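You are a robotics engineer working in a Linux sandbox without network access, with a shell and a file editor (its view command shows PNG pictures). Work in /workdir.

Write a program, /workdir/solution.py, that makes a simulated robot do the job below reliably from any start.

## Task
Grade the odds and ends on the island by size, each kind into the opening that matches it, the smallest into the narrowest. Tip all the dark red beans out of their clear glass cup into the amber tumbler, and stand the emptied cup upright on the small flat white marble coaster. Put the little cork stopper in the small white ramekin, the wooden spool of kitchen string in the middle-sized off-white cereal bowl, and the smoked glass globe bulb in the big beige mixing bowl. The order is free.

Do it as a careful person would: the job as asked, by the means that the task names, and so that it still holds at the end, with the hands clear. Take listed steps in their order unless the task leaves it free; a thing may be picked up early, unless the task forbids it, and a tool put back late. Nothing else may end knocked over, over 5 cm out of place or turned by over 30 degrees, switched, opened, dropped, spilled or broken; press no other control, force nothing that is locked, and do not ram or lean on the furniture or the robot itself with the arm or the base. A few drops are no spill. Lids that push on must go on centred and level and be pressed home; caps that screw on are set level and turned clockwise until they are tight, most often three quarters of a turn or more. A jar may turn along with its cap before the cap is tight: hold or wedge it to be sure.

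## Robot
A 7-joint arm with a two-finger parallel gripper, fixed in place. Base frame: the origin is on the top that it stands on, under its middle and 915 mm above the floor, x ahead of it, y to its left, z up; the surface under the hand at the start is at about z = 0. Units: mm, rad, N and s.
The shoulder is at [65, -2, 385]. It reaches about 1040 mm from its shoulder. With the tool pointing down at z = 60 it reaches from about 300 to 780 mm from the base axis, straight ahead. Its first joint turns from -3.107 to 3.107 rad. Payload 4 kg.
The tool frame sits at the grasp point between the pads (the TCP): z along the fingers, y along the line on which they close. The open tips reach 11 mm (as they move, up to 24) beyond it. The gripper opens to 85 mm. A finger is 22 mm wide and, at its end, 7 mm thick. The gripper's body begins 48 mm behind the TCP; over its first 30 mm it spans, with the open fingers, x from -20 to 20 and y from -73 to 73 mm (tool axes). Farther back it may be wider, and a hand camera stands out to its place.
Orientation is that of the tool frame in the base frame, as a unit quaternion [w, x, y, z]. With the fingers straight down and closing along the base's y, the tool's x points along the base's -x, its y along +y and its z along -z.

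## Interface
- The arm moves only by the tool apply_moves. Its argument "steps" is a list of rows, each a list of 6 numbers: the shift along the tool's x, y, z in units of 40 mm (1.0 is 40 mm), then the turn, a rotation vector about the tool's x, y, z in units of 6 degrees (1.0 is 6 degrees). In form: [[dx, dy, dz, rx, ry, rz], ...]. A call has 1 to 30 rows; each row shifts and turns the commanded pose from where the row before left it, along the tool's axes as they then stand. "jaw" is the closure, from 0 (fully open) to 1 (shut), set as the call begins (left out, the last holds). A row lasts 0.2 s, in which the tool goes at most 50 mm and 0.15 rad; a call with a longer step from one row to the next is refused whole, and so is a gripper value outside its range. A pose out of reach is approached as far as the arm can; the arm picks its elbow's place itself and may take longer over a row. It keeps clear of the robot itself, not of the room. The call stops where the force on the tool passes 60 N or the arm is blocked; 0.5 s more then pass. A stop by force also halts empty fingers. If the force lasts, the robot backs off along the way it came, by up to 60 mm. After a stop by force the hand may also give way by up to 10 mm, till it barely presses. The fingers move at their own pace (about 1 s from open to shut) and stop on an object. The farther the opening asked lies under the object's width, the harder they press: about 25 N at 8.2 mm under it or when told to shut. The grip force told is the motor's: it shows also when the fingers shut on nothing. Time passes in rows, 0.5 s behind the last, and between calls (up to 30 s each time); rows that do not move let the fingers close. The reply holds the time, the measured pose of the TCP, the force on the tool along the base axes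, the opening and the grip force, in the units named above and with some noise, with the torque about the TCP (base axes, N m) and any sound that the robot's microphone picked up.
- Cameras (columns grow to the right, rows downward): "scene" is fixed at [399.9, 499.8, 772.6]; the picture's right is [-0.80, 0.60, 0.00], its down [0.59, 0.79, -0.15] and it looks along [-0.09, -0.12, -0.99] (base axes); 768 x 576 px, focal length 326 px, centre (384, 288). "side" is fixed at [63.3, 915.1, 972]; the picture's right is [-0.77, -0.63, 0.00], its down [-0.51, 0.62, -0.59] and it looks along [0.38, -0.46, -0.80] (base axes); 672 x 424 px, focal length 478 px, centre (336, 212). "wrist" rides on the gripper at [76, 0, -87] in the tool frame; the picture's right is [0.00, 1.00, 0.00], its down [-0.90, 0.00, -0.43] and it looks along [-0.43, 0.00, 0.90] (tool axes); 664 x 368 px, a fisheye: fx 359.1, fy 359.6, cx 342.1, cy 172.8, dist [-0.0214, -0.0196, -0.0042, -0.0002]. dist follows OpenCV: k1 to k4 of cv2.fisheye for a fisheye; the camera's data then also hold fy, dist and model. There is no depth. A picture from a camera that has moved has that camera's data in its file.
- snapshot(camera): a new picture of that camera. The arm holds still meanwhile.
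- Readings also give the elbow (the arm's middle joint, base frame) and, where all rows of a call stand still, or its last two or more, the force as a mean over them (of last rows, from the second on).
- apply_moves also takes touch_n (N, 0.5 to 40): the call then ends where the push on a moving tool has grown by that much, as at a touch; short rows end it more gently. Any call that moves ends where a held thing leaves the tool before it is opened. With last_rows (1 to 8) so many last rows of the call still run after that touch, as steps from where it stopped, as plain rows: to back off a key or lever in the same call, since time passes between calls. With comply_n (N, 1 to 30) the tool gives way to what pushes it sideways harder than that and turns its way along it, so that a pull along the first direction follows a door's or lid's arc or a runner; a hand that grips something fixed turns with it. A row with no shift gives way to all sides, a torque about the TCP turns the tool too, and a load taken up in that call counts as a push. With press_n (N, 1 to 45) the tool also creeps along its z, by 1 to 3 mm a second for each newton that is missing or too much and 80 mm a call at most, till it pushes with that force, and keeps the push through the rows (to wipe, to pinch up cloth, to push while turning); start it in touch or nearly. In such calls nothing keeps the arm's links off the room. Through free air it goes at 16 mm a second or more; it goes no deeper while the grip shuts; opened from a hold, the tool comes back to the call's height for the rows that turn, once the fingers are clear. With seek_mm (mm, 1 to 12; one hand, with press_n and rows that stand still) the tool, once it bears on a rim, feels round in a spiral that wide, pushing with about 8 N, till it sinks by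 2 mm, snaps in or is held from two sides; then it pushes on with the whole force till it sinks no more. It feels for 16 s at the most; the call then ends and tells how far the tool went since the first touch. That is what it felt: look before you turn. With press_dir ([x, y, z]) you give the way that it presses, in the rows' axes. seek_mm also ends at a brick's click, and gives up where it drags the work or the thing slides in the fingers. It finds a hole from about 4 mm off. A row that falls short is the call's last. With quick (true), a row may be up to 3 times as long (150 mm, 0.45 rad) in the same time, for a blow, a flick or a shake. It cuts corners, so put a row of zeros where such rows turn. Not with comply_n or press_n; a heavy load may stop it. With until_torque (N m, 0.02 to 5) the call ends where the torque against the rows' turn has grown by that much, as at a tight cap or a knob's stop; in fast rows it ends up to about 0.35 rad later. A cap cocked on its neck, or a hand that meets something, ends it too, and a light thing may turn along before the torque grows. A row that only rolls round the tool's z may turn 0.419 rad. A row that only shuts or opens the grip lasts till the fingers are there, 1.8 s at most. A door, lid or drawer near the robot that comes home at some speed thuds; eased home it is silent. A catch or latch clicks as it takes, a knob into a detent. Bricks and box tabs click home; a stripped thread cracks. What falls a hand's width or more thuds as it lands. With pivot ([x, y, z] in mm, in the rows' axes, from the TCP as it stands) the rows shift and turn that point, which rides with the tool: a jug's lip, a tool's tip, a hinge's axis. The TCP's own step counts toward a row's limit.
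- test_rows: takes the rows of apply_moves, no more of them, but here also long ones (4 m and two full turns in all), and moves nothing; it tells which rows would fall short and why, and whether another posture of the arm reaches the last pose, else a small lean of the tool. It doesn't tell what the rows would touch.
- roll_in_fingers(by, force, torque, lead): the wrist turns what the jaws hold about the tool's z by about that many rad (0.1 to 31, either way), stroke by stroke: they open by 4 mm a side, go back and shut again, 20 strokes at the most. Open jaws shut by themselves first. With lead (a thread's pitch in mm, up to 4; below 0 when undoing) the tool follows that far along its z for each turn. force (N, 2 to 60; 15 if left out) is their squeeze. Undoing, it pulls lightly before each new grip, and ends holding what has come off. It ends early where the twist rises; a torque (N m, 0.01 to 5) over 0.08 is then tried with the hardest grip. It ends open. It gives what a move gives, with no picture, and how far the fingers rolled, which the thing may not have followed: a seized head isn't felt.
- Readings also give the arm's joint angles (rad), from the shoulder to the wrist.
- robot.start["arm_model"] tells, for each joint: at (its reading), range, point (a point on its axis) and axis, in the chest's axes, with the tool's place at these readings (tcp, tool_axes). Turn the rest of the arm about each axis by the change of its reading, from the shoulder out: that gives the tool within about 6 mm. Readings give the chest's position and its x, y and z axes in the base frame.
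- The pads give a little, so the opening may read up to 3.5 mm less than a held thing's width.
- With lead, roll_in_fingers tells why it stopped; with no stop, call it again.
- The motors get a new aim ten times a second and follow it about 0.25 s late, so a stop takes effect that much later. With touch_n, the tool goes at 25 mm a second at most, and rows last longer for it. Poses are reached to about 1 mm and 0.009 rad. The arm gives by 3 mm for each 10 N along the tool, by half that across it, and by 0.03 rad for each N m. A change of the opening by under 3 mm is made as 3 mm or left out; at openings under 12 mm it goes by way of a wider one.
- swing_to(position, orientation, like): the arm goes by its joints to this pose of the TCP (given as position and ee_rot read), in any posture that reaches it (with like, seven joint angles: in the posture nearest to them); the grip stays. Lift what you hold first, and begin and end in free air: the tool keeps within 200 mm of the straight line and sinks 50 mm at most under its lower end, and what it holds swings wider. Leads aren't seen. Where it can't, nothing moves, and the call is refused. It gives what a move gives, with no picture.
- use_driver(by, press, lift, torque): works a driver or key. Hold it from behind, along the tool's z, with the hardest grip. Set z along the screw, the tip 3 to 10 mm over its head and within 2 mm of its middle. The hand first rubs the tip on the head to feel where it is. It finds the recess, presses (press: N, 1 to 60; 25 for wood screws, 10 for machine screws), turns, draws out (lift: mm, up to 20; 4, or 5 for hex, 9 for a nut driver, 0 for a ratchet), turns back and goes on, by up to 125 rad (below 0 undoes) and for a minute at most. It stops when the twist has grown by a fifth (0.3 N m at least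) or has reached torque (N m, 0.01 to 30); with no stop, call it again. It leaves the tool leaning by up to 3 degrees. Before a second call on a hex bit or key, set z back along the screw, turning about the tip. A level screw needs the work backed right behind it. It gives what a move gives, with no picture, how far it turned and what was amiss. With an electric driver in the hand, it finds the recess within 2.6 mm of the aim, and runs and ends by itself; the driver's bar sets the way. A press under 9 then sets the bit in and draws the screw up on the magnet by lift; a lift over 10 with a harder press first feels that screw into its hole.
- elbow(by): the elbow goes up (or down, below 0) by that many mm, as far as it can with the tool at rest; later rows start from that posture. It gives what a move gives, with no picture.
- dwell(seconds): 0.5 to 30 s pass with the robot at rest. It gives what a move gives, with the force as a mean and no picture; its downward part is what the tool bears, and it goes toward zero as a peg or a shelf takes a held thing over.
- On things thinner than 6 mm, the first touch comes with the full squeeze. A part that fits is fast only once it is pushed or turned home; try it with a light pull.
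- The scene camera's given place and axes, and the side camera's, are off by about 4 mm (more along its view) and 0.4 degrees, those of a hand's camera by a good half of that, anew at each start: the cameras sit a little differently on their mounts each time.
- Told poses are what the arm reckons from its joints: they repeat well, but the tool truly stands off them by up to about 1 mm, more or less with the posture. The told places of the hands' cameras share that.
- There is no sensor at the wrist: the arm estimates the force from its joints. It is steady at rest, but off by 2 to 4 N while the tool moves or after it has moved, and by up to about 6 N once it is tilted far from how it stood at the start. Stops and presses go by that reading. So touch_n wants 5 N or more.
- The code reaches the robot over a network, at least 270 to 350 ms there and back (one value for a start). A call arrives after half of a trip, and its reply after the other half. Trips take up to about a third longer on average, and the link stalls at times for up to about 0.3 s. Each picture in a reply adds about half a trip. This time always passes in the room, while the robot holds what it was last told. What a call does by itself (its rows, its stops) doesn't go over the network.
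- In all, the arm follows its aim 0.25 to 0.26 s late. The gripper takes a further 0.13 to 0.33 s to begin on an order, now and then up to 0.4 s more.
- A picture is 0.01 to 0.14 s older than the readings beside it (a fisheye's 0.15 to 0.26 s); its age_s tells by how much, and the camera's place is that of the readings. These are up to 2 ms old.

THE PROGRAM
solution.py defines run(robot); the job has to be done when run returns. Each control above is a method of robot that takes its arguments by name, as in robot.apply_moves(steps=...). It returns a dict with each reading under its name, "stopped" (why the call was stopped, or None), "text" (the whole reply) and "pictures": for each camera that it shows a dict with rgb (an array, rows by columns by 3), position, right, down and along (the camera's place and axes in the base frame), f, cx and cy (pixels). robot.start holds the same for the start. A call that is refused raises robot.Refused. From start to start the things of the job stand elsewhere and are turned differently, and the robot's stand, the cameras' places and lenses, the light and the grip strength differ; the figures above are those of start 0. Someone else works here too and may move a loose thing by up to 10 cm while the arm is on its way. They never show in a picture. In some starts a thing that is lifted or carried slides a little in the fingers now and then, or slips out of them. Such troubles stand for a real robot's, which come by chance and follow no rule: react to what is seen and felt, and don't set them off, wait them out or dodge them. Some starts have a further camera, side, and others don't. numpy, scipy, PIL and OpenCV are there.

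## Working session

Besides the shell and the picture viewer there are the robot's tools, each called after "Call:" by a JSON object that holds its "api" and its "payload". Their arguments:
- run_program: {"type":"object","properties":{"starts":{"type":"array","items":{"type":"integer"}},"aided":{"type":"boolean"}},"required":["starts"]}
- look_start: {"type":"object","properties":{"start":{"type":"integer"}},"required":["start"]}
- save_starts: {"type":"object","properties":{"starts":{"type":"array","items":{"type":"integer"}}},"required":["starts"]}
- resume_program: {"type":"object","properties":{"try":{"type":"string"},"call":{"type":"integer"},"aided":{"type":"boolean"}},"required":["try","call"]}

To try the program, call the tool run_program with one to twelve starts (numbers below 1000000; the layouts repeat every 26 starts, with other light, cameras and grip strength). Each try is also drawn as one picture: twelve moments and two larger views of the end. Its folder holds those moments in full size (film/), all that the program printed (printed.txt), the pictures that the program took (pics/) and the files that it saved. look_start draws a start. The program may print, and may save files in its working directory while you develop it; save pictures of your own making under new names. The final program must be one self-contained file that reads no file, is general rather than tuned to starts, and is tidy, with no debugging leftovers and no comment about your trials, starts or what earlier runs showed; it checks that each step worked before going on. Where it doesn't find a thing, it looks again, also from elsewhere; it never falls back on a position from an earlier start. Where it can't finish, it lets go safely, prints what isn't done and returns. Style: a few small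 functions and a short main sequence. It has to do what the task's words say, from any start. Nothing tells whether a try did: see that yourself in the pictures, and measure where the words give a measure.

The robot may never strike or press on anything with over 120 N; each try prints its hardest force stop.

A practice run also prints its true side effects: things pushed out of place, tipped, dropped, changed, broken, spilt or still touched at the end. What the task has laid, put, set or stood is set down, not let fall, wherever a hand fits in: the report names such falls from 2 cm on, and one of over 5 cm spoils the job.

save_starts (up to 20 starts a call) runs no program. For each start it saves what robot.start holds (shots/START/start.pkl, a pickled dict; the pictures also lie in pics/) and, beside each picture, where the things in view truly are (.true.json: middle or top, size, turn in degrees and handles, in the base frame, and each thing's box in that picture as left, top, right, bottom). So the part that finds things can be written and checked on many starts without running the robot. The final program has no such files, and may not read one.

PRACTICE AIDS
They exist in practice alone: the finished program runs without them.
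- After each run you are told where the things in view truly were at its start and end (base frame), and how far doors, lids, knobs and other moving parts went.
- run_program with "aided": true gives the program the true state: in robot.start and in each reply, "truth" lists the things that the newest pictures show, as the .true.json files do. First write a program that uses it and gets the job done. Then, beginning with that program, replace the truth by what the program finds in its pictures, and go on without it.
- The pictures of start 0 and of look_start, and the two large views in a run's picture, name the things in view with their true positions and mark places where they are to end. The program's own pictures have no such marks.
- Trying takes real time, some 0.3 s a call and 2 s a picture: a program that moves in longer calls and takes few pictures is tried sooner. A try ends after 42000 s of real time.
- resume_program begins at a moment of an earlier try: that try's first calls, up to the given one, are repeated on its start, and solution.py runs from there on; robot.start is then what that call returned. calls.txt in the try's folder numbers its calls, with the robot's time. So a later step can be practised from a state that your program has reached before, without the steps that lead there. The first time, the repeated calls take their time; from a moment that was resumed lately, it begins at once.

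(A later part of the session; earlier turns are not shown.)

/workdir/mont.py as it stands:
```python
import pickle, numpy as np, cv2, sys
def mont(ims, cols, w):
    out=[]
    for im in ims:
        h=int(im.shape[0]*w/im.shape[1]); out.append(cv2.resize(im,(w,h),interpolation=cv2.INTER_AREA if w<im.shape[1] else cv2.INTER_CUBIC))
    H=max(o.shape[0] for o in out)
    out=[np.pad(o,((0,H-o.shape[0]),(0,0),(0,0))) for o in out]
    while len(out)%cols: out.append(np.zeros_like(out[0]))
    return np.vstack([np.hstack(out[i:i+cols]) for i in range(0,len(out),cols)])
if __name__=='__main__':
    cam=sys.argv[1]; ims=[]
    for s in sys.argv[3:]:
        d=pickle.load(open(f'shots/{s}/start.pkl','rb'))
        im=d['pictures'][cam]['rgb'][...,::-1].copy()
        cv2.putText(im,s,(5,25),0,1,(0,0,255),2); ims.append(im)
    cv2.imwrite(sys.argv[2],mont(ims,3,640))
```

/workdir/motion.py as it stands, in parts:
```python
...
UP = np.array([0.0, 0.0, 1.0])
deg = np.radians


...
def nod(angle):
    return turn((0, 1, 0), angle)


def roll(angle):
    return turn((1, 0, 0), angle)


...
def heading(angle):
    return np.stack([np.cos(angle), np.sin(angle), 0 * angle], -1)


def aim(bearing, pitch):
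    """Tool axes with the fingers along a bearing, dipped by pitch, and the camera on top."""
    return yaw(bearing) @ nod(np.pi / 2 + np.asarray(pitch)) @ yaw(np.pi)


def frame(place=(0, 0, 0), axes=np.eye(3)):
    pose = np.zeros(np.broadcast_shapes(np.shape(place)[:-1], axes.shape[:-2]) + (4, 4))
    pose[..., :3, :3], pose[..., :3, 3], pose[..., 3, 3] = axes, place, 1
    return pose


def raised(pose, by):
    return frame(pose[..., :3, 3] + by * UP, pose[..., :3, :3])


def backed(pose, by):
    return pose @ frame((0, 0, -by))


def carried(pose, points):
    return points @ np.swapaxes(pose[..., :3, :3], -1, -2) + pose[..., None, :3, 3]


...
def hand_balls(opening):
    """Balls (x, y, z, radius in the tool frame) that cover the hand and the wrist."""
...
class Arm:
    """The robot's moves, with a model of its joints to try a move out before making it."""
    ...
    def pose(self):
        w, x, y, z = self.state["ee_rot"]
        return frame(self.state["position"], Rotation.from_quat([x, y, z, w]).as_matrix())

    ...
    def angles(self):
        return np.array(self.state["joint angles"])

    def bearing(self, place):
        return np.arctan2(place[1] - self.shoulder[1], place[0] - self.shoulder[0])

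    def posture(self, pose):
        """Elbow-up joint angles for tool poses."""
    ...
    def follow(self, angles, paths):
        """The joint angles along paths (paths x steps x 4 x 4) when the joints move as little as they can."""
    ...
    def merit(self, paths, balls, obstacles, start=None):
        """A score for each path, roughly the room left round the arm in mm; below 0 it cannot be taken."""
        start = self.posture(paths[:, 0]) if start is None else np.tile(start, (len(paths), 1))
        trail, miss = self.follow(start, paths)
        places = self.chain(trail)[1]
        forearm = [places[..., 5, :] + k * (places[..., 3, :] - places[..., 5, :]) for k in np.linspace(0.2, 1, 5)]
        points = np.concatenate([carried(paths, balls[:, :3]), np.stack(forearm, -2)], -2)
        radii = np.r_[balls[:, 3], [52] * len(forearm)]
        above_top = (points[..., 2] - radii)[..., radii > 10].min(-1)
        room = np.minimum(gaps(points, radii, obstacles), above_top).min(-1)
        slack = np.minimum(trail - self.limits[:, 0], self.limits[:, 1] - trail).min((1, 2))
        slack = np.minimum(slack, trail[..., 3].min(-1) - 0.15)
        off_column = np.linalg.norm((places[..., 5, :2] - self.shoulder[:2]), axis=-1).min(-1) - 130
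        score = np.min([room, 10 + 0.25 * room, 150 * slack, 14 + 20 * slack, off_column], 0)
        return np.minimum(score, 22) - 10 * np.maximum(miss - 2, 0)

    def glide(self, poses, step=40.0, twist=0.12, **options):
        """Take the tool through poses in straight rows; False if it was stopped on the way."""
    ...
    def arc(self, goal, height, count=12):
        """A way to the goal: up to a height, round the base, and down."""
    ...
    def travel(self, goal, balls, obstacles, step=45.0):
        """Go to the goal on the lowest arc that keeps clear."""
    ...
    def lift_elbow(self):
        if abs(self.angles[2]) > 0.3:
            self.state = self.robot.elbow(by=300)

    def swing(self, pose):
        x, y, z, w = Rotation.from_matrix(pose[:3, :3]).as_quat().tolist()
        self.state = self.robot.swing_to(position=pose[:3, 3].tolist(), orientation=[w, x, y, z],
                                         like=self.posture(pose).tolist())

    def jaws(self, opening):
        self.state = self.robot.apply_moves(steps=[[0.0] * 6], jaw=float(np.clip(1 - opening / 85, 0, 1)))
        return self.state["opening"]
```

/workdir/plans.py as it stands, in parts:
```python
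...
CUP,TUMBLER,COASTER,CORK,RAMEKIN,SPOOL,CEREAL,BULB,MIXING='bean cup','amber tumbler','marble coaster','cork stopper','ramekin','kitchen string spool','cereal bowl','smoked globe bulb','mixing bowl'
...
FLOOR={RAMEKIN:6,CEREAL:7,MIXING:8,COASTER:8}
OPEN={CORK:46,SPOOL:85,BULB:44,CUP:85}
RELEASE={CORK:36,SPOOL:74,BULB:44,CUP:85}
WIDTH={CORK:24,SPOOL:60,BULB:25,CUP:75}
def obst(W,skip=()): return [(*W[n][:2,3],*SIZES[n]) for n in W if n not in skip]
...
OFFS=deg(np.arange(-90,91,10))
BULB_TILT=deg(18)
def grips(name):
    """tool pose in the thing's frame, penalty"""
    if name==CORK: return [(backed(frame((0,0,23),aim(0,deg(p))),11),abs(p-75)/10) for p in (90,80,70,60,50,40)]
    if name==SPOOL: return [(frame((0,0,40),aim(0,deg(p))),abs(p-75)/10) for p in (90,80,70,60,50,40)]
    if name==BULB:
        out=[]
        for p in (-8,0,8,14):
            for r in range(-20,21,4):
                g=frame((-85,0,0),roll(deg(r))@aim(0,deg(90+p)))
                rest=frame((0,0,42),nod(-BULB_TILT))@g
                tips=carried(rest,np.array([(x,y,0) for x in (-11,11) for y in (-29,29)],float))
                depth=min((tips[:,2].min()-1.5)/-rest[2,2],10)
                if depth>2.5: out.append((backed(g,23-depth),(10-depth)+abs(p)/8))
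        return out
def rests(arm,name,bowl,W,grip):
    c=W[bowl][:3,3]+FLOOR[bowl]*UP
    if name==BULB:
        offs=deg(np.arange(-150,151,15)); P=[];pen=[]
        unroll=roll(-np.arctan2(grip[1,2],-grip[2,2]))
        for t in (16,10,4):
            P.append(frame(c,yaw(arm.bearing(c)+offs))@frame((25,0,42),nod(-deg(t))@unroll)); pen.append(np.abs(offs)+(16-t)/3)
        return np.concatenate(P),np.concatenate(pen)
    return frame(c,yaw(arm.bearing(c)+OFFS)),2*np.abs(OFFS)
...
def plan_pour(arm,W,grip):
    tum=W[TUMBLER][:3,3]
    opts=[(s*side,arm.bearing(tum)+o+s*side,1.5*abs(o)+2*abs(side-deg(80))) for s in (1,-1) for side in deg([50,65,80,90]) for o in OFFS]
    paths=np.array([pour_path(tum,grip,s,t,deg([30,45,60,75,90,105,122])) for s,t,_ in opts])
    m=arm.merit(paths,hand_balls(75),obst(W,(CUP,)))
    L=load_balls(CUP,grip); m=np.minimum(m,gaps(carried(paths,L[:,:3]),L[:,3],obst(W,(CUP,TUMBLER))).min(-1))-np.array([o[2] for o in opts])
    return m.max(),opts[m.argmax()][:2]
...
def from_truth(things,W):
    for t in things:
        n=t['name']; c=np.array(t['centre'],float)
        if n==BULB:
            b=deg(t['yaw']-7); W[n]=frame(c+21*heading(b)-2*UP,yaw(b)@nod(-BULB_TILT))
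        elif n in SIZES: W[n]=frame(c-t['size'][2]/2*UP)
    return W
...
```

Call:
{"api": "run_program", "payload": {"starts": [3,18], "aided": true}}

```text
start 3: the program ran to its end; ended at 204 s after 111 calls; force stops 0; side effects: none; picture: runs/006_start3/film.png
truly, at the start (base frame, mm): bean cup middle [604.0, 269.0, 50.0], turned -120.0 degrees; amber tumbler middle [672.0, 173.0, 50.0], turned 11.0 degrees; marble coaster middle [627.0, 553.0, 4.0], turned -14.0 degrees; cork stopper middle [438.0, 566.0, 17.0], turned 156.0 degrees; ramekin middle [585.0, 101.0, 20.0], turned 145.0 degrees; kitchen string spool middle [502.0, 622.0, 30.0], turned -24.0 degrees; cereal bowl middle [416.0, -40.0, 30.0], turned -70.0 degrees; smoked globe bulb middle [276.0, 604.0, 44.0], turned -36.0 degrees; mixing bowl middle [294.0, 257.0, 45.0], turned -46.0 degrees
truly, at the end (base frame, mm): bean cup middle [629.0, 551.0, 58.0], turned -43.0 degrees; amber tumbler middle [672.0, 173.0, 50.0], turned 11.0 degrees; marble coaster middle [627.0, 553.0, 4.0], turned -14.0 degrees; cork stopper middle [586.0, 101.0, 24.0], turned 111.0 degrees; ramekin middle [585.0, 101.0, 20.0], turned 145.0 degrees; kitchen string spool middle [418.0, -41.0, 37.0], turned -85.0 degrees; cereal bowl middle [416.0, -40.0, 30.0], turned -70.0 degrees; smoked globe bulb middle [303.0, 261.0, 53.0], turned 53.0 degrees; mixing bowl middle [294.0, 257.0, 45.0], turned -46.0 degrees
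truly, parts that move: baking cabinet right drawer slides from 0 (shut) to 460 (open) mm: 0 at the start, 0 to 0 on the way, 0 at the end
open 36.3 0.1 [ 0.2  1.  -0.   1.7  0.   0.3 -0. ] []
   MOVED cork stopper open [586.0, 101.0, 34.0] {'name': 'cork stopper', 'centre': [586.0, 101.0, 24.0], 'size': [25.0, 25.0, 34.0], 'yaw': 111.0, 'tilt': 0, 'foot_top_z': [7.0, 41.0]}
away 120.1  F [-1.0, -0.2, -1.2] open 36.3 0.0 [ 0.2  0.7 -0.   1.8  0.   0.5 -0. ] []
bean cup [19.2 22.  13.4 30.  50.  10. ]
hover 128.9 [-0.3  0.7  0.9] F [-3.4, 0.9, 0.0] open 36.3 0.1 [ 1.3  1.2  0.2  1.5  1.   1.1 -2.5] ['out of reach, approached as far as the arm can: row 1']
pre 131.4  F [-3.7, -0.3, -0.3] open 84.7 0.1 [ 1.2  1.3  0.3  1.5  1.1  0.9 -2.6] []
at 133.9 [-0.6  1.1 -0.4] F [-2.9, 0.0, -0.9] open 84.7 0.0 [ 1.1  1.3  0.3  1.4  1.1  0.8 -2.6] []
shut 136.1 [-0.4  1.8  0.3] F [-0.9, 1.0, 0.1] open 74.4 31.8 [ 1.1  1.3  0.3  1.4  1.1  0.8 -2.6] []
lift 138.9 [-0.2 -1.  -1.3] F [0.0, 2.4, -3.7] open 74.4 31.3 [ 1.1  1.1  0.3  1.6  1.1  0.9 -2.4] []
up 147.9 [1.7 0.7 0.6] F [-2.7, -0.3, -3.1] open 74.4 31.4 [-0.6  1.2 -1.   2.1  3.   0.8 -2. ] ['out of reach, approached as far as the arm can: row 1']
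45 151.7  F [-2.0, 0.9, -4.3] open 74.4 30.9 [-0.   0.9 -0.5  2.   2.1  0.8 -1.4] []
75 156.1  F [-3.9, -1.0, -4.0] open 74.4 31.4 [ 0.3  1.  -0.4  1.7  1.6  1.1 -0.8] []
90 163.5 [-0.8  0.5 -0.4] F [-2.9, -1.0, -4.1] open 74.4 32.3 [ 0.4  1.1 -0.4  1.5  1.5  1.3 -0.6] []
105 170.9 [ 0.6  0.4 -1.8] F [-2.2, 1.7, -3.9] open 74.4 31.4 [ 0.5  1.2 -0.3  1.3  1.4  1.5 -0.3] []
120 178.2 [-0.5 -0.4 -2. ] F [-3.3, 1.9, -2.8] open 74.4 32.0 [ 0.6  1.4 -0.2  1.1  1.4  1.6 -0.1] []
back 183.9  F [-1.6, -0.1, -0.7] open 74.4 31.9 [-0.7  1.3 -1.1  2.1  3.   0.8 -1.9] []
over 192.2 [-1.3  0.1 -0.8] F [-2.0, -1.5, -1.4] open 74.4 32.1 [ 0.6  1.1 -0.3  1.6  3.   0.5 -2.8] ['out of reach, approached as far as the arm can: row 1']
down 194.8  F [-1.4, -2.6, -1.9] open 74.4 32.1 [ 0.5  1.4 -0.5  1.5  3.   0.7 -2.5] []
touch 198.3 [ 0.3 -0.   1.3] F [-1.7, -0.6, 2.0] open 74.4 31.6 [ 0.5  1.4 -0.5  1.5  3.   0.7 -2.5] ["stopped in row 11: the force on the tool changed by as much as was asked; the commanded pose now lies on the row's line, as far along as the tool got"]
open 199.7 [-0.2 -0.7  1.4] F [-2.9, 0.4, 1.9] open 85.1 0.0 [ 0.5  1.4 -0.5  1.5  3.   0.7 -2.5] []
   MOVED bean cup open [628.0, 552.0, 69.0] {'name': 'bean cup', 'centre': [629.0, 551.0, 58.0], 'size': [78.0, 79.0, 100.0], 'yaw': -43.0, 'tilt': 0, 'foot_top_z': [8.0, 108.0]}
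away 202.5  F [-0.1, 0.0, 0.7] open 85.1 0.1 [ 0.4  1.2 -0.6  1.9  3.   1.  -2.5] []

start 18: the program ran to its end; ended at 192 s after 110 calls; force stops 0; side effects: none; picture: runs/006_start18/film.png
truly, at the start (base frame, mm): bean cup middle [674.0, 637.0, 50.0], turned -98.0 degrees; amber tumbler middle [865.0, 359.0, 50.0], turned 37.0 degrees; marble coaster middle [781.0, 536.0, 4.0], turned 53.0 degrees; cork stopper middle [646.0, 420.0, 17.0], turned -59.0 degrees; ramekin middle [567.0, 466.0, 20.0], turned 132.0 degrees; kitchen string spool middle [464.0, 729.0, 30.0], turned -40.0 degrees; cereal bowl middle [510.0, 64.0, 30.0], turned -14.0 degrees; smoked globe bulb middle [334.0, 668.0, 44.0], turned -36.0 degrees; mixing bowl middle [376.0, 293.0, 45.0], turned 44.0 degrees
truly, at the end (base frame, mm): bean cup middle [781.0, 535.0, 58.0], turned -88.0 degrees; amber tumbler middle [865.0, 359.0, 50.0], turned 37.0 degrees; marble coaster middle [781.0, 536.0, 4.0], turned 53.0 degrees; cork stopper middle [566.0, 465.0, 24.0], turned 9.0 degrees; ramekin middle [567.0, 466.0, 20.0], turned 132.0 degrees; kitchen string spool middle [508.0, 63.0, 37.0], turned -93.0 degrees; cereal bowl middle [510.0, 64.0, 30.0], turned -14.0 degrees; smoked globe bulb middle [392.0, 292.0, 53.0], turned 41.0 degrees; mixing bowl middle [376.0, 293.0, 45.0], turned 44.0 degrees
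truly, parts that move: baking cabinet right drawer slides from 0 (shut) to 460 (open) mm: 0 at the start, 0 to 0 on the way, 0 at the end
s was asked; the commanded pose now lies on the row's line, as far along as the tool got"]
open 116.9 [-0.6 -0.7  1.6] F [0.3, 0.5, 1.5] open 35.9 0.0 [ 0.7  1.2 -0.1  1.1  0.1  0.7 -0. ] []
   MOVED cork stopper open [567.0, 465.0, 34.0] {'name': 'cork stopper', 'centre': [566.0, 465.0, 24.0], 'size': [25.0, 25.0, 34.0], 'yaw': 9.0, 'tilt': 0, 'foot_top_z': [7.0, 41.0]}
away 119.9  F [-0.5, 0.5, 0.4] open 35.9 0.0 [ 0.7  0.9 -0.1  1.2  0.1  0.9 -0. ] []
bean cup [ 18.4  20.9  12.8  25.  -80.    0. ]
hover 127.3 [1.1 1.2 0.8] F [-0.9, 0.4, 1.7] open 35.9 0.0 [ 1.3  1.2  0.3  1.5 -0.8 -0.7  0.1] ['out of reach, approached as far as the arm can: row 1']
pre 129.8  F [1.3, 0.0, 2.5] open 85.1 0.1 [ 1.2  1.4  0.3  1.2 -0.9 -0.5  0.2] []
at 132.4 [0.9 0.1 0.6] F [-0.7, 2.0, 1.9] open 85.1 0.1 [ 1.1  1.5  0.4  0.9 -1.1 -0.4  0.4] []
shut 134.6 [0.1 0.9 0.9] F [-0.1, 3.1, 2.2] open 74.9 38.2 [ 1.1  1.5  0.4  0.9 -1.1 -0.4  0.4] []
lift 137.4 [-0.8 -0.7 -1.4] F [-0.7, -0.6, -4.0] open 74.9 37.9 [ 1.2  1.3  0.5  1.1 -1.2 -0.3  0.5] []
up 141.2 [-0.8 -0.3  1.4] F [0.4, 0.1, -2.0] open 74.9 38.0 [ 0.5  1.2  0.   1.3 -0.2 -0.4  0.1] []
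45 144.9  F [2.4, 1.2, -0.8] open 74.9 37.6 [ 0.   1.5 -0.8  1.1  0.4 -0.2 -0.2] []
75 149.3  F [0.4, 1.0, -1.2] open 74.9 37.9 [-0.1  1.8 -1.5  1.   0.5  0.1 -0.2] []
90 156.7 [-0.2  1.2  0.4] F [-0.5, 1.0, -3.2] open 74.9 37.6 [-0.1  2.  -1.7  0.9  0.5  0.3 -0.1] []
105 164.1 [ 1.   0.2 -1.5] F [-1.0, 2.4, -3.4] open 74.9 37.7 [-0.1  2.  -1.9  0.8  0.4  0.4 -0.1] []
120 171.5 [ 0.   0.5 -0.7] F [0.1, 1.9, -1.2] open 74.9 37.8 [-0.1  2.1 -2.   0.7  0.2  0.6 -0.1] []
back 177.1  F [0.3, 1.0, 0.0] open 74.9 37.5 [ 0.5  1.2  0.1  1.3 -0.1 -0.4  0. ] []
over 180.3 [0.7 0.7 0.4] F [-0.9, 0.6, -1.6] open 74.9 37.8 [ 0.6  1.2 -0.   1.1 -0.  -0.3  0. ] []
down 182.9  F [-0.7, 1.4, -1.8] open 74.9 37.8 [ 0.6  1.4 -0.   1.   0.  -0.5  0. ] []
touch 186.5 [ 0.2 -0.   0.8] F [1.2, 0.4, 1.4] open 74.9 37.4 [ 0.6  1.5 -0.   1.   0.  -0.4  0. ] ["stopped in row 11: the force on the tool changed by as much as was asked; the commanded pose now lies on the row's line, as far along as the tool got"]
open 188.0 [0.4 0.3 1. ] F [-0.1, 1.0, 1.9] open 85.1 0.1 [ 0.6  1.5 -0.   1.   0.  -0.4  0. ] []
   MOVED bean cup open [781.0, 536.0, 70.0] {'name': 'bean cup', 'centre': [781.0, 535.0, 58.0], 'size': [78.0, 79.0, 100.0], 'yaw': -88.0, 'tilt': 0, 'foot_top_z': [8.0, 108.0]}
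away 190.9  F [2.0, 0.6, 1.2] open 85.1 0.1 [ 0.6  1.2 -0.   1.6 -0.  -0.8  0. ] []
```

```bash
cd /workdir; ls runs; head -42 runs/006_start3/printed.txt | cut -c1-190; echo; head -14 runs/006_start18/printed.txt | cut -c1-190
```

```text
003_start0
004_start0
004_start26
005_start1
005_start3
006_start18
006_start3
home 8.7  F [-0.9, -3.9, 1.0] open 85.1 0.0 [ 0.6  0.2 -0.   1.8  0.   0.6 -0. ] []
survey 10.9  F [-2.0, -2.6, -0.2] open 85.1 0.0 [ 0.3  0.1  0.2  1.8 -0.   0.9  0.1] []
survey 13.6  F [-1.9, -1.8, 2.3] open 85.1 0.0 [ 0.6  0.1 -0.   1.8  0.   0.9 -0. ] []
survey 16.4  F [0.8, -2.7, 0.0] open 85.1 0.0 [ 0.9  0.2 -0.3  1.8  0.1  0.9 -0.1] []
survey 19.3  F [-0.2, -2.5, 2.3] open 85.1 0.1 [ 0.9  0.6 -0.1  1.5  0.2  0.3 -0.1] []
survey 23.1  F [-1.3, -2.3, 0.5] open 85.1 0.1 [ 0.3  0.6 -0.1  1.5  0.1  0.3 -0.1] []
smoked globe bulb [15.3  8.1  1. ]
hover 31.9 [ 1.6  1.  -3.3] F [0.6, -1.7, 0.6] open 85.1 0.0 [ 1.6  1.1  0.5  0.7 -0.2  1.3 -2. ] ['out of reach, approached as far as the arm can: row 1']
pre 34.4  F [-1.8, -1.5, 1.4] open 44.0 0.0 [ 1.6  1.2  0.4  0.8 -0.3  1.2 -2. ] []
at 37.0 [0.2 0.2 1. ] F [-0.2, -3.5, 0.0] open 44.0 0.0 [ 1.5  1.3  0.4  0.8 -0.3  1.1 -2. ] []
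shut 38.9 [-0.1  0.1  0.9] F [0.2, -3.1, 1.6] open 38.1 31.9 [ 1.5  1.3  0.4  0.8 -0.3  1.1 -2. ] []
lift 41.7 [ 0.1 -1.  -0.3] F [-1.0, -4.1, -2.0] open 38.1 31.8 [ 1.5  1.1  0.5  0.8 -0.2  1.3 -2. ] []
over 46.5 [-0.1 -0.3 -1. ] F [0.5, 0.3, -1.3] open 38.1 31.1 [ 0.7  0.4 -0.1  2.3  0.1  0.5 -0.1] []
down 49.1  F [-1.3, -2.5, -0.5] open 38.1 31.9 [ 0.8  0.8 -0.   2.3  0.2  0.1 -0.2] []
touch 52.7 [-0.3  0.7 -1.4] F [-0.7, -1.4, -0.8] open 38.1 31.8 [ 0.8  0.8 -0.   2.3  0.2  0.1 -0.2] ["stopped in row 11: the force on the tool changed by as much as was asked; the commanded
open 54.1 [-0.3  0.7 -1.4] F [-0.8, -1.3, 0.0] open 44.8 0.0 [ 0.8  0.8 -0.   2.3  0.2  0.1 -0.2] []
   MOVED smoked globe bulb open [299.0, 259.0, 66.0] {'name': 'smoked globe bulb', 'centre': [303.0, 261.0, 53.0], 'size': [141.0, 88.0, 93.0], 'yaw': 53.0, 'tilt': 29, 'foot_top_z': [-25.0,
away 56.9  F [-1.0, -1.3, 0.0] open 44.8 0.0 [ 0.7  0.4 -0.1  2.2  0.1  0.6 -0.1] []
kitchen string spool [20.8  4.1  0.5]
hover 61.4 [-1.5  0.6 -3.7] F [-0.2, -1.7, -0.6] open 44.4 0.0 [ 0.9  1.1 -0.1  0.7  0.1  1.2 -0. ] []
pre 63.5  F [-0.3, -2.7, 3.1] open 84.7 0.1 [ 0.9  1.3 -0.1  0.6  0.1  1.1 -0.1] []
at 66.0 [ 0.2 -1.  -0.7] F [-0.4, -2.0, -0.2] open 84.7 0.1 [ 0.9  1.4 -0.1  0.5  0.1  1.  -0. ] []
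shut 68.4 [ 0.2 -1.   0.2] F [-1.3, -3.6, -1.1] open 58.8 31.0 [ 0.9  1.4 -0.1  0.5  0.1  1.  -0. ] []
lift 71.2 [-0.6  0.1 -1.2] F [-0.7, -4.2, -1.6] open 58.8 31.2 [ 0.9  1.3 -0.1  0.5  0.1  1.3 -0. ] []
over 78.2 [-4.2  1.2  1.1] F [-0.7, -2.6, 0.9] open 58.8 30.9 [-0.1  0.4  0.   2.3 -0.   0.2  0. ] []
down 80.8  F [-1.9, -2.4, -0.9] open 58.8 30.8 [-0.1  0.8 -0.   2.3 -0.  -0.2  0. ] []
touch 84.5 [1.1 0.  0. ] F [-1.9, -1.5, 0.9] open 58.8 31.0 [-0.1  0.8 -0.   2.3 -0.  -0.2  0. ] ["stopped in row 11: the force on the tool changed by as much as was asked; the commanded pos
open 86.1 [ 1.1 -0.1  0. ] F [-1.5, -1.6, 0.4] open 74.4 0.0 [-0.1  0.8 -0.   2.3 -0.  -0.2  0. ] []
   MOVED kitchen string spool open [418.0, -41.0, 49.0] {'name': 'kitchen string spool', 'centre': [418.0, -41.0, 37.0], 'size': [60.0, 60.0, 60.0], 'yaw': -85.0, 'tilt': 0, 'foot_top_z': [7
away 88.9  F [-0.9, -1.7, -0.2] open 74.4 0.0 [-0.1  0.4 -0.   2.4 -0.   0.2  0. ] []
cork stopper [20.6  7.3  0.5]
hover 94.9 [ 1.  -0.4  0. ] F [-0.7, -2.5, -0.8] open 74.4 0.1 [ 0.9  0.9 -0.2  1.2  0.2  0.9 -0.1] []
pre 96.8  F [-1.0, -1.3, 0.7] open 46.2 0.0 [ 0.9  1.1 -0.1  1.2  0.2  0.7 -0.1] []
at 99.4 [-0.6 -0.6 -0.3] F [0.4, -1.8, 1.7] open 46.2 0.0 [ 0.9  1.2 -0.1  1.1  0.2  0.7 -0.1] []
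shut 101.8 [-0.4 -0.6  0.4] F [0.8, -2.1, 1.9] open 24.1 32.3 [ 0.9  1.2 -0.1  1.1  0.2  0.7 -0.1] []
lift 104.6 [ 0.7  0.4 -0.2] F [0.0, -1.7, 1.1] open 24.1 32.0 [ 0.9  1.  -0.2  1.1  0.2  0.9 -0.1] []
over 109.8 [ 0.2 -0.4  1.1] F [0.1, -2.3, 0.4] open 24.1 31.3 [ 0.2  0.7 -0.   1.7  0.   0.5 -0. ] []
down 112.4  F [-2.0, -3.6, 1.9] open 24.1 31.7 [ 0.2  0.9 -0.   1.8  0.   0.3 -0. ] []
touch 115.9 [0.2 0.5 1.9] F [-1.5, -2.3, 0.7] open 24.1 32.4 [ 0.2  1.  -0.   1.7  0.   0.3 -0. ] ["stopped in row 10: the force on the tool changed by as much as was asked; the commanded po
open 117.3 [0.2 0.4 1.7] F [-1.7, -2.3, 0.7] open 36.3 0.1 [ 0.2  1.  -0.   1.7  0.   0.3 -0. ] []
   MOVED cork stopper open [586.0, 101.0, 34.0] {'name': 'cork stopper', 'centre': [586.0, 101.0, 24.0], 'size': [25.0, 25.0, 34.0], 'yaw': 111.0, 'tilt': 0, 'foot_top_z': [7.0, 41.0]}
away 120.1  F [-1.0, -0.2, -1.2] open 36.3 0.0 [ 0.2  0.7 -0.   1.8  0.   0.5 -0. ] []

home 8.1  F [1.9, -1.3, 0.3] open 85.1 0.0 [ 0.7  0.2 -0.   1.8  0.   0.6 -0. ] []
survey 10.6  F [-0.1, 0.8, 2.0] open 85.1 0.0 [ 0.4  0.1  0.2  1.8 -0.   0.9  0. ] []
survey 13.3  F [-1.5, -0.6, 0.7] open 85.1 0.1 [ 0.6  0.1 -0.1  1.8  0.   0.9 -0. ] []
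survey 16.0  F [2.1, -0.9, 0.8] open 85.1 0.1 [ 1.   0.2 -0.3  1.8  0.1  0.9 -0.1] []
survey 19.0  F [-0.7, -0.3, 1.3] open 85.1 0.0 [ 1.   0.6 -0.1  1.5  0.2  0.3 -0.2] []
survey 22.7  F [0.3, 0.9, 0.5] open 85.1 0.1 [ 0.4  0.6 -0.1  1.5  0.1  0.3 -0.1] []
smoked globe bulb [13.1  9.8  3.9]
hover 30.5 [0.9 1.9 0.4] F [-0.5, -0.4, -0.4] open 85.1 0.1 [ 1.5  1.1  0.4  0.8 -0.2  1.1 -1.9] ['out of reach, approached as far as the arm can: row 1']
pre 33.0  F [-3.0, 0.3, -0.9] open 43.5 0.1 [ 1.5  1.3  0.4  0.7 -0.2  1.  -1.9] []
at 36.4 [-0.5  0.1 -0. ] F [0.5, 1.3, 0.2] open 43.5 0.0 [ 1.4  1.4  0.4  0.7 -0.2  1.  -2. ] []
shut 38.6 [-0.3  0.1  0.5] F [0.5, 0.8, -0.1] open 38.4 37.6 [ 1.4  1.4  0.4  0.7 -0.2  1.  -2. ] []
lift 41.5 [ 0.3 -0.4 -0. ] F [0.5, 1.7, -1.3] open 38.4 38.2 [ 1.4  1.2  0.4  0.6 -0.2  1.2 -1.9] []
over 47.9 [-0.8  1.1  1.8] F [-0.2, 1.0, -0.1] open 38.4 38.0 [ 0.7  0.6 -0.   1.9  0.   0.8 -0. ] []
down 50.5  F [-0.7, -0.8, 0.2] open 38.4 37.6 [ 0.7  0.8 -0.   1.9  0.1  0.6 -0. ] []
```

```bash
cd /workdir; cat > sh.py <<'E'
import pickle,cv2,sys,numpy as np,re
from mont import mont
S=pickle.load(open(f'runs/{sys.argv[1]}/shots.pkl','rb'))
ims=[]
for n,c,r in S:
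    if c==sys.argv[2] and re.search(sys.argv[3],str(n)):
        im=r['pictures'][c]['rgb'][...,::-1].copy(); cv2.putText(im,str(n)[-14:],(5,25),0,1,(0,0,255),2); ims.append(im)
cv2.imwrite('v/a.png',mont(ims,4,450))
E
python3 sh.py 006_start18 wrist '(bulb|spool|stopper) (hover|pre|shut|lift|over|down|open|away)'
```

```text
(no output)
```

View /workdir/v/a.png

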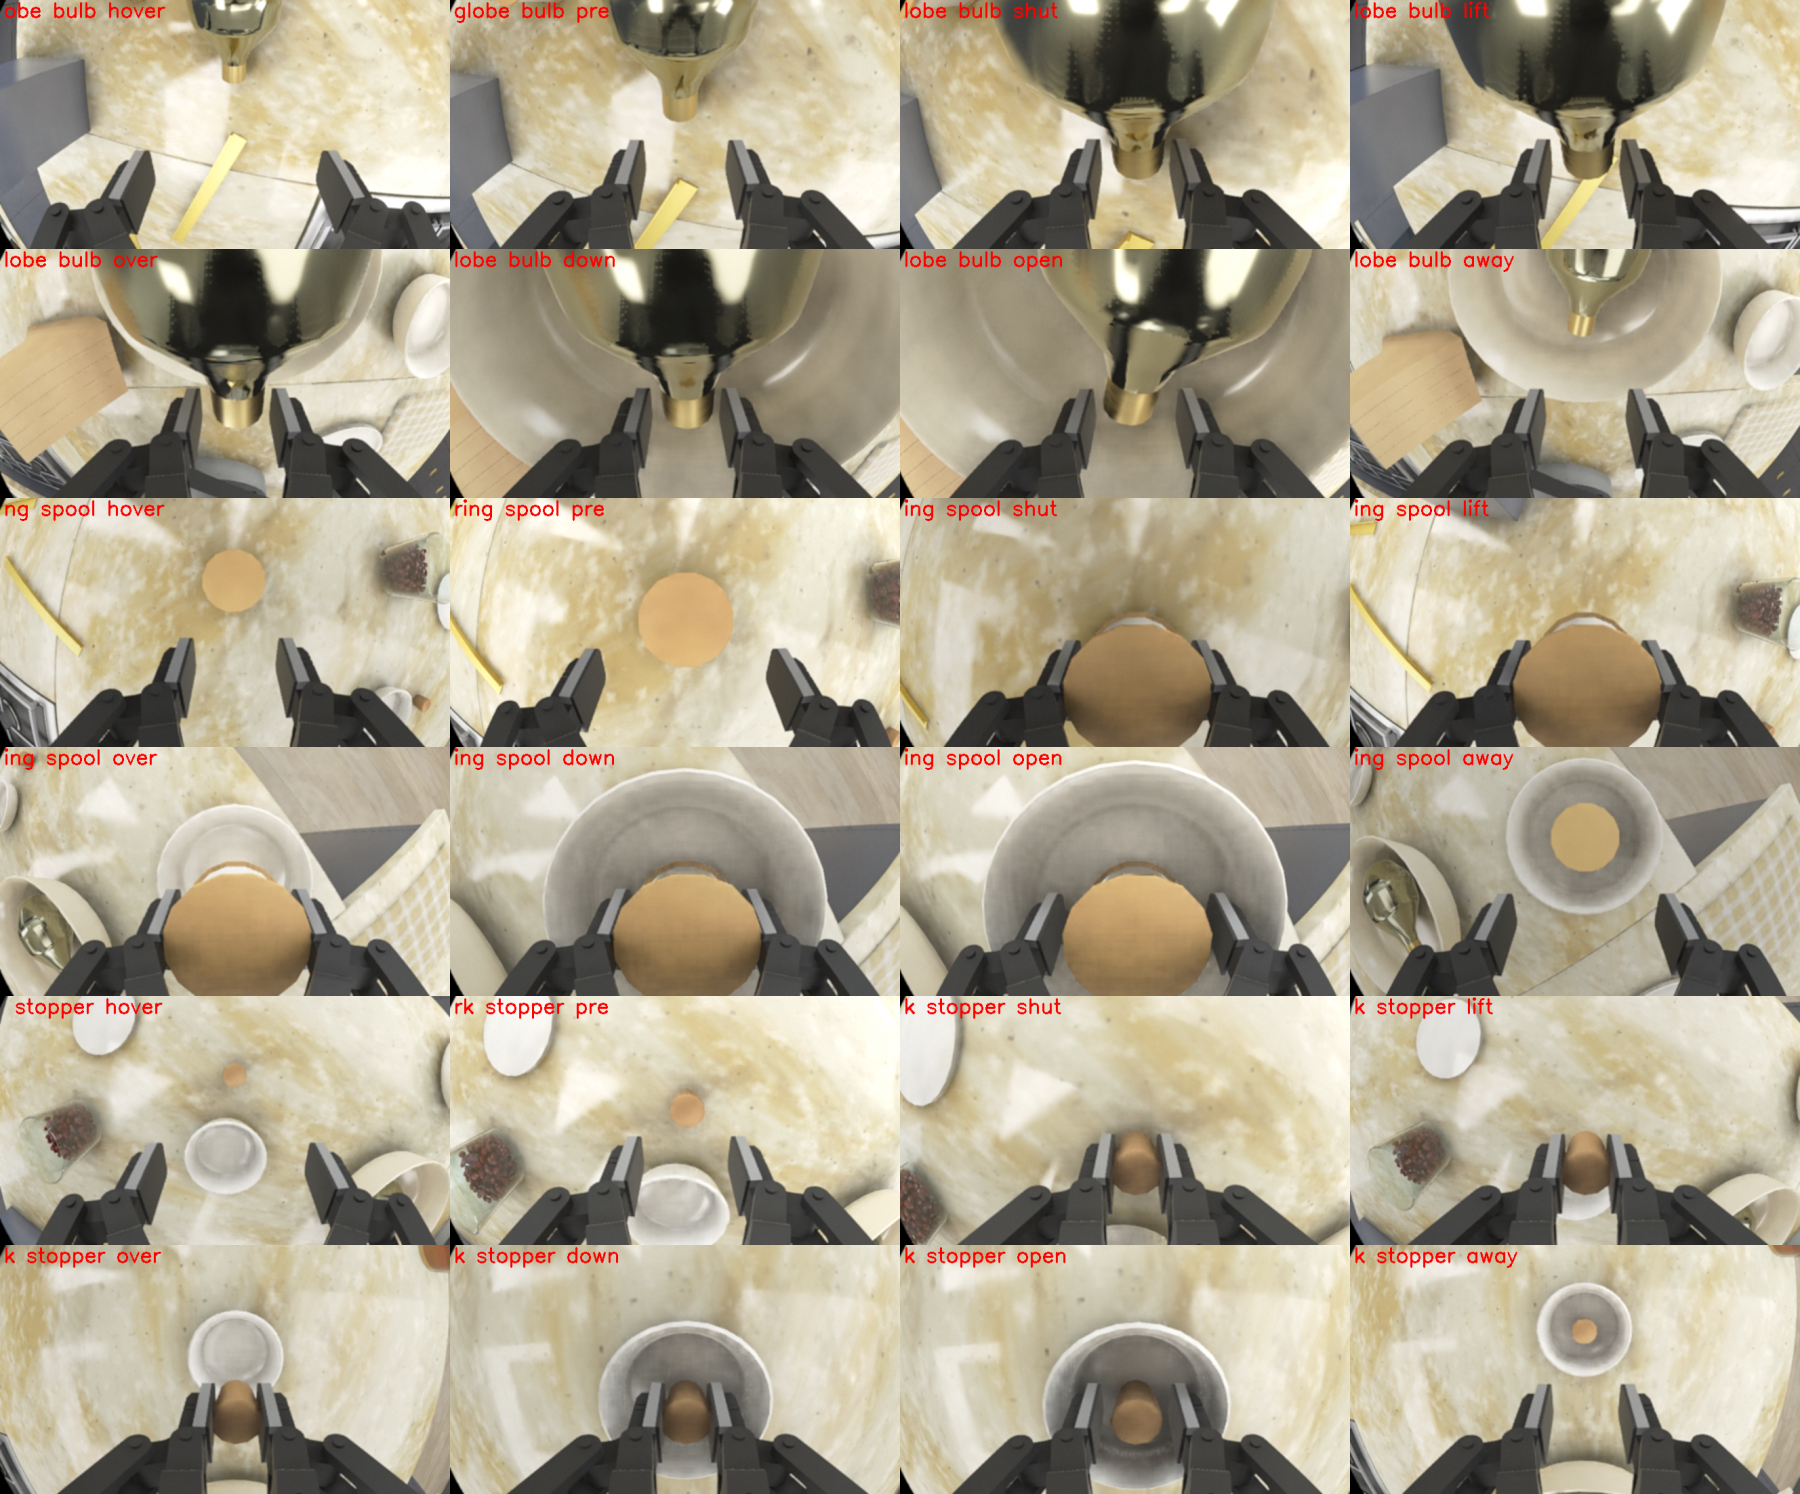

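```bash
cd /workdir; cp solution.py aided_full.py; cat > solution.py <<'E'
import sys,os,pickle,time
sys.path.insert(0,'/workdir')
from plans import *
def run(robot):
    W=from_truth(robot.start['truth'],{})
    arm=Arm(robot); shots=[]
    def shot(n):
        r=robot.snapshot(camera='wrist'); r['arm']=arm.state; shots.append((n,'wrist',r))
        t=[t for t in r['truth'] if t['name']==BULB]
        return t
    b=arm.bearing(W[BULB][:3,3])
    arm.swing(frame(arm.shoulder*[1,1,0]+500*heading(b)+380*UP,aim(b,deg(60))))
    for s in (-92,-80,-70,-60,-50,-44,-38):
        B=W[BULB]
        dz=max(0,26-(42+s*np.sin(BULB_TILT))) if s<-75 else 0
        G=B@backed(frame((s,0,0),aim(0,deg(90))),max(dz+4,{-70:13,-60:9}.get(s,2)))
        if s==-92: arm.travel(backed(G,120),hand_balls(85),obst(W))
        arm.glide([backed(G,60),G],step=15); f=arm.state['force']
        o=arm.jaws(10); t0=shot(f'{s} shut')
        arm.glide(raised(G,25),step=10); arm.glide([raised(G,45),raised(G,25)],step=20); t1=shot(f'{s} up'); o2=arm.state['opening']
        arm.glide(raised(G,1),step=8); arm.jaws(85); arm.glide(backed(G,80)); t2=shot(f'{s} off')
        print(s,o,o2,f,[(t[0]['centre'],t[0]['yaw'],t[0]['tilt']) for t in (t0,t1,t2) if t])
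        from_truth(t2,W)
    pickle.dump(shots,open('shots.pkl','wb'))
E
```

```text
(no output)
```

Call:
{"api": "run_program", "payload": {"starts": [8], "aided": true}}

```text
start 8: the program ran to its end; ended at 108 s after 72 calls; force stops 0; side effects: none; picture: runs/007_start8/film.png
truly, at the start (base frame, mm): bean cup middle [831.0, 56.0, 50.0], turned -125.0 degrees; amber tumbler middle [534.0, -172.0, 50.0], turned 145.0 degrees; marble coaster middle [863.0, -296.0, 4.0], turned 111.0 degrees; cork stopper middle [740.0, -303.0, 17.0], turned 129.0 degrees; ramekin middle [607.0, -441.0, 20.0], turned 4.0 degrees; kitchen string spool middle [524.0, 7.0, 30.0], turned -85.0 degrees; cereal bowl middle [440.0, -414.0, 30.0], turned -60.0 degrees; smoked globe bulb middle [580.0, 152.0, 44.0], turned -79.0 degrees; mixing bowl middle [309.0, -181.0, 45.0], turned -169.0 degrees
truly, at the end (base frame, mm): bean cup middle [831.0, 56.0, 50.0], turned -125.0 degrees; amber tumbler middle [534.0, -172.0, 50.0], turned 145.0 degrees; marble coaster middle [863.0, -296.0, 4.0], turned 111.0 degrees; cork stopper middle [740.0, -303.0, 17.0], turned 129.0 degrees; ramekin middle [607.0, -441.0, 20.0], turned 4.0 degrees; kitchen string spool middle [524.0, 7.0, 30.0], turned -85.0 degrees; cereal bowl middle [440.0, -414.0, 30.0], turned -60.0 degrees; smoked globe bulb middle [572.0, 136.0, 46.0], turned -66.0 degrees; mixing bowl middle [309.0, -181.0, 45.0], turned -169.0 degrees; gold trim strip middle [607.0, 411.0, 6.0], turned -109.0 degrees; slotted wooden block middle [233.0, 89.0, 85.0], turned -89.0 degrees
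-92 32.4 32.4 [-0.6, 0.0, 0.5] [([579.0, 151.0, 44.0], -76.0, 21), ([578.0, 152.0, 70.0], -76.0, 21), ([579.0, 153.0, 44.0], -76.0, 21)]
-80 40.8 40.8 [-0.6, 0.0, -0.2] [([577.0, 152.0, 44.0], -73.0, 21), ([578.0, 153.0, 69.0], -73.0, 21), ([578.0, 152.0, 44.0], -74.0, 21)]
-70 48.8 48.8 [0.2, 0.8, 0.7] [([576.0, 151.0, 44.0], -71.0, 21), ([576.0, 152.0, 68.0], -71.0, 21), ([577.0, 152.0, 44.0], -71.0, 21)]
-60 56.4 56.4 [-0.3, 0.2, -0.5] [([575.0, 151.0, 44.0], -69.0, 21), ([575.0, 152.0, 68.0], -69.0, 21), ([574.0, 151.0, 44.0], -69.0, 21)]
-50 63.2 63.2 [0.6, 0.8, 1.0] [([573.0, 150.0, 44.0], -67.0, 21), ([571.0, 150.0, 69.0], -67.0, 21), ([572.0, 150.0, 44.0], -68.0, 21)]
-44 67.6 67.6 [0.9, 0.2, 0.9] [([570.0, 149.0, 44.0], -67.0, 21), ([570.0, 149.0, 67.0], -67.0, 21), ([570.0, 149.0, 44.0], -67.0, 21)]
-38 72.4 72.4 [-0.6, 0.6, 0.6] [([568.0, 147.0, 44.0], -66.0, 21), ([568.0, 148.0, 69.0], -66.0, 22), ([572.0, 136.0, 46.0], -66.0, 29)]
```

```bash
cd /workdir; python3 - <<'E'
s=open('motion.py').read()
s=s.replace("""        score = np.min([room, 10 + 0.25 * room, 150 * slack, 14 + 20 * slack, off_column], 0)
        return np.minimum(score, 22) - 10 * np.maximum(miss - 2, 0)""","""        sag = np.maximum(420 - places[..., 3, 2].min(-1), 0)
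        score = np.min([room, 10 + 0.25 * room, 150 * slack, 14 + 20 * slack, off_column], 0)
        return np.minimum(score, 22) - 10 * np.maximum(miss - 2, 0) - (sag / 90) ** 2""")
s=s.replace("""    def swing(self, pose):
        x, y, z, w = Rotation.from_matrix(pose[:3, :3]).as_quat().tolist()
        self.state = self.robot.swing_to(position=pose[:3, 3].tolist(), orientation=[w, x, y, z],
                                         like=self.posture(pose).tolist())
""","""    def swing(self, pose, like=None):
        x, y, z, w = Rotation.from_matrix(pose[:3, :3]).as_quat().tolist()
        like = self.posture(pose) if like is None else like
        self.state = self.robot.swing_to(position=pose[:3, 3].tolist(), orientation=[w, x, y, z], like=like.tolist())

    def reach(self, goal, obstacles):
        \"\"\"Take the empty hand to the goal, untwisting the wrist high up if it would arrive wound up.\"\"\"
        like = self.posture(goal)
        arrival = self.follow(self.angles[None], self.arc(goal, 0)[None])[0][0, -1]
        if np.abs(arrival[4:]).max() > 2.2 and np.abs(arrival - like).max() > 1.5:
            high = raised(goal, max(SWING_HEIGHT - goal[2, 3], 0))
            self.glide(raised(self.pose, max(SWING_HEIGHT - self.pose[2, 3], 0)))
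            like = self.follow(like[None], np.linspace(goal, high, 6)[None])[0][0, -1]
            try:
                self.swing(high, like); print('swung',like.round(1))
            except self.robot.Refused:
                print('swing refused')
        done = self.travel(goal, hand_balls(85), obstacles)
        self.lift_elbow()
        return done
""")
s=s.replace("deg = np.radians\n","SWING_HEIGHT = 300\ndeg = np.radians\n")
s=s.replace("abs(self.angles[2]) > 0.3","abs(self.angles[2]) > 0.45")
open('motion.py','w').write(s)
s=open('plans.py').read()
s=s.replace("OPEN={CORK:46,SPOOL:85,BULB:44,CUP:85}","OPEN={CORK:50,SPOOL:85,BULB:80,CUP:85}").replace("BULB:44,CUP:85}","BULB:78,CUP:85}").replace("BULB:25,CUP:75","BULB:61,CUP:75")
s=s.replace("BULB_TILT=deg(18)","BULB_TILT=deg(19)")
a=s.index("        for p in (-8,0,8,14):"); b=s.index("def rests")
s=s[:a]+"""        for p in (-6,2,10,18):
            for r in range(-20,21,4):
                g=frame((-52,0,0),roll(deg(r))@aim(0,deg(90+p)))
                rest=frame((0,0,42),nod(-BULB_TILT))@g
                tips=carried(rest,np.array([(x,y,0) for x in (-11,11) for y in (-47,47)],float))
                depth=min((tips[:,2].min()-3)/-rest[2,2],13)
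                if depth>4: out.append((backed(g,18-depth),(13-depth)/2+abs(p-2)/8))
        return out
"""+s[b:]
s=s.replace("for t in (16,10,4):","for t in (18,12,6):").replace("frame((25,0,42)","frame((28,0,42)").replace("(16-t)/3","(18-t)/3")
s=s.replace("deg([30,45,60,75,90,105,122])","deg([45,60,75,90,105,122])")
s=s.replace("b=deg(t['yaw']-7)","b=deg(t['yaw']-7)")
open('plans.py','w').write(s)
s=open('aided_full.py').read()
s=s.replace("arm.travel(backed(G,150),hand_balls(85),obst(W)); arm.lift_elbow();","arm.reach(backed(G,150),obst(W));")
s=s.replace("(.35,700,330,50),(-.3,700,330,50)","(.33,650,330,48),(-.33,650,330,48)")
s=s.replace("arm.glide(path([30,45]),step=15,twist=.07); log('45')","arm.glide(raised(path([22,45]),15),step=15,twist=.07); arm.lift_elbow(); log('45')")
s=s.replace("arm.glide(path([55,65,75]),step=12,twist=.04);","arm.glide(path([55,65,75]),step=12,twist=.04); arm.lift_elbow();")
s=s.replace("if t['name'] in TT and t['name']!=hold and","if t['name'] in TT and t['name']!=hold and not n.endswith('open') and")
s=s.replace("[l[:150] for l in s['text'].split('\\n') if l.split(':')[0] not in known])","[l[:150] for l in s['text'].split('\\n') if l.split(':')[0] not in known and 'as was asked' not in l and l[-5:]!='row 1'])")
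s=s.replace("    finally:\n","    finally:\n        print('\\n'*2000)\n")
open('aided_full.py','w').write(s); open('solution.py','w').write(s)
E
sed -i "s/        print('\\\\n'\*2000)/        pass/" aided_full.py solution.py
python3 - <<'E'
s=open('/workdir/aided_full.py').read()
s=s.replace("def run(robot):\n","def run(robot):\n    sys.stdout=open('log.txt','w',buffering=1)\n")
open('/workdir/aided_full.py','w').write(s); open('/workdir/solution.py','w').write(s)
E
python3 plans.py | tr -d ' ' | paste - -
```

```text
0|[20.7.0.]|[21.4.0.]|[17.12.1.]|[21.14.12.35.-50.-30.]0.9	1|[20.7.0.]|[20.3.0.]|[17.12.1.]|[19.19.13.25.50.30.]0.9
2|[17.8.2.]|[18.5.2.]|[17.14.4.]|[21.20.13.30.50.30.]0.9	3|[20.7.0.]|[21.4.0.]|[17.14.4.]|[19.22.13.30.50.-10.]0.9
4|[13.7.0.]|[17.5.2.]|[17.12.1.]|[21.22.13.30.50.-10.]0.8	5|[18.8.2.]|[22.4.0.]|[17.12.1.]|[21.22.13.30.50.-10.]0.9
6|[21.7.0.]|[22.4.0.]|[16.14.4.]|[21.21.13.30.-50.10.]1.0	7|[21.7.0.]|[21.4.0.]|[18.12.1.]|[21.22.13.30.-65.-0.]1.0
8|[21.7.0.]|[21.4.0.]|[18.12.1.]|[21.22.14.30.-50.0.]1.0	9|[20.7.0.]|[17.5.2.]|[16.12.1.]|[21.22.13.30.65.0.]0.8
10|[19.8.2.]|[22.4.0.]|[17.12.1.]|[21.22.13.30.50.10.]1.0	11|[15.8.2.]|[20.4.0.]|[18.14.4.]|[20.21.13.30.-65.0.]1.0
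12|[20.8.2.]|[19.5.2.]|[17.12.1.]|[14.21.12.25.65.40.]0.9	13|[20.7.0.]|[22.4.0.]|[17.12.1.]|[21.22.13.30.-50.-10.]0.9
14|[14.7.0.]|[18.4.0.]|[13.14.2.]|[20.22.13.30.50.-10.]1.0	15|[17.7.0.]|[22.5.2.]|[17.12.1.]|[19.20.13.30.65.0.]0.9
16|[21.7.0.]|[20.4.0.]|[17.14.4.]|[20.22.13.30.50.10.]0.9	17|[21.7.0.]|[22.4.0.]|[17.12.1.]|[21.22.12.30.65.30.]0.9
18|[16.7.0.]|[12.3.0.]|[16.12.1.]|[18.21.12.25.-80.0.]0.8	19|[12.7.0.]|[21.4.0.]|[17.12.1.]|[14.21.13.25.-80.0.]0.9
20|[19.7.0.]|[22.3.0.]|[16.14.4.]|[22.14.10.45.50.80.]0.9	21|[9.7.0.]|[22.4.0.]|[17.12.1.]|[16.22.13.30.-65.0.]0.8
22|[20.5.0.]|[20.4.0.]|[16.12.1.]|[19.21.12.25.65.40.]0.8	23|[14.8.2.]|[21.3.0.]|[17.12.1.]|[13.21.13.25.80.0.]0.9
24|[19.7.0.]|[22.4.0.]|[17.12.1.]|[6.22.10.45.50.80.]0.9	25|[21.7.0.]|[22.4.0.]|[18.12.1.]|[21.22.13.30.-50.-10.]1.0
```

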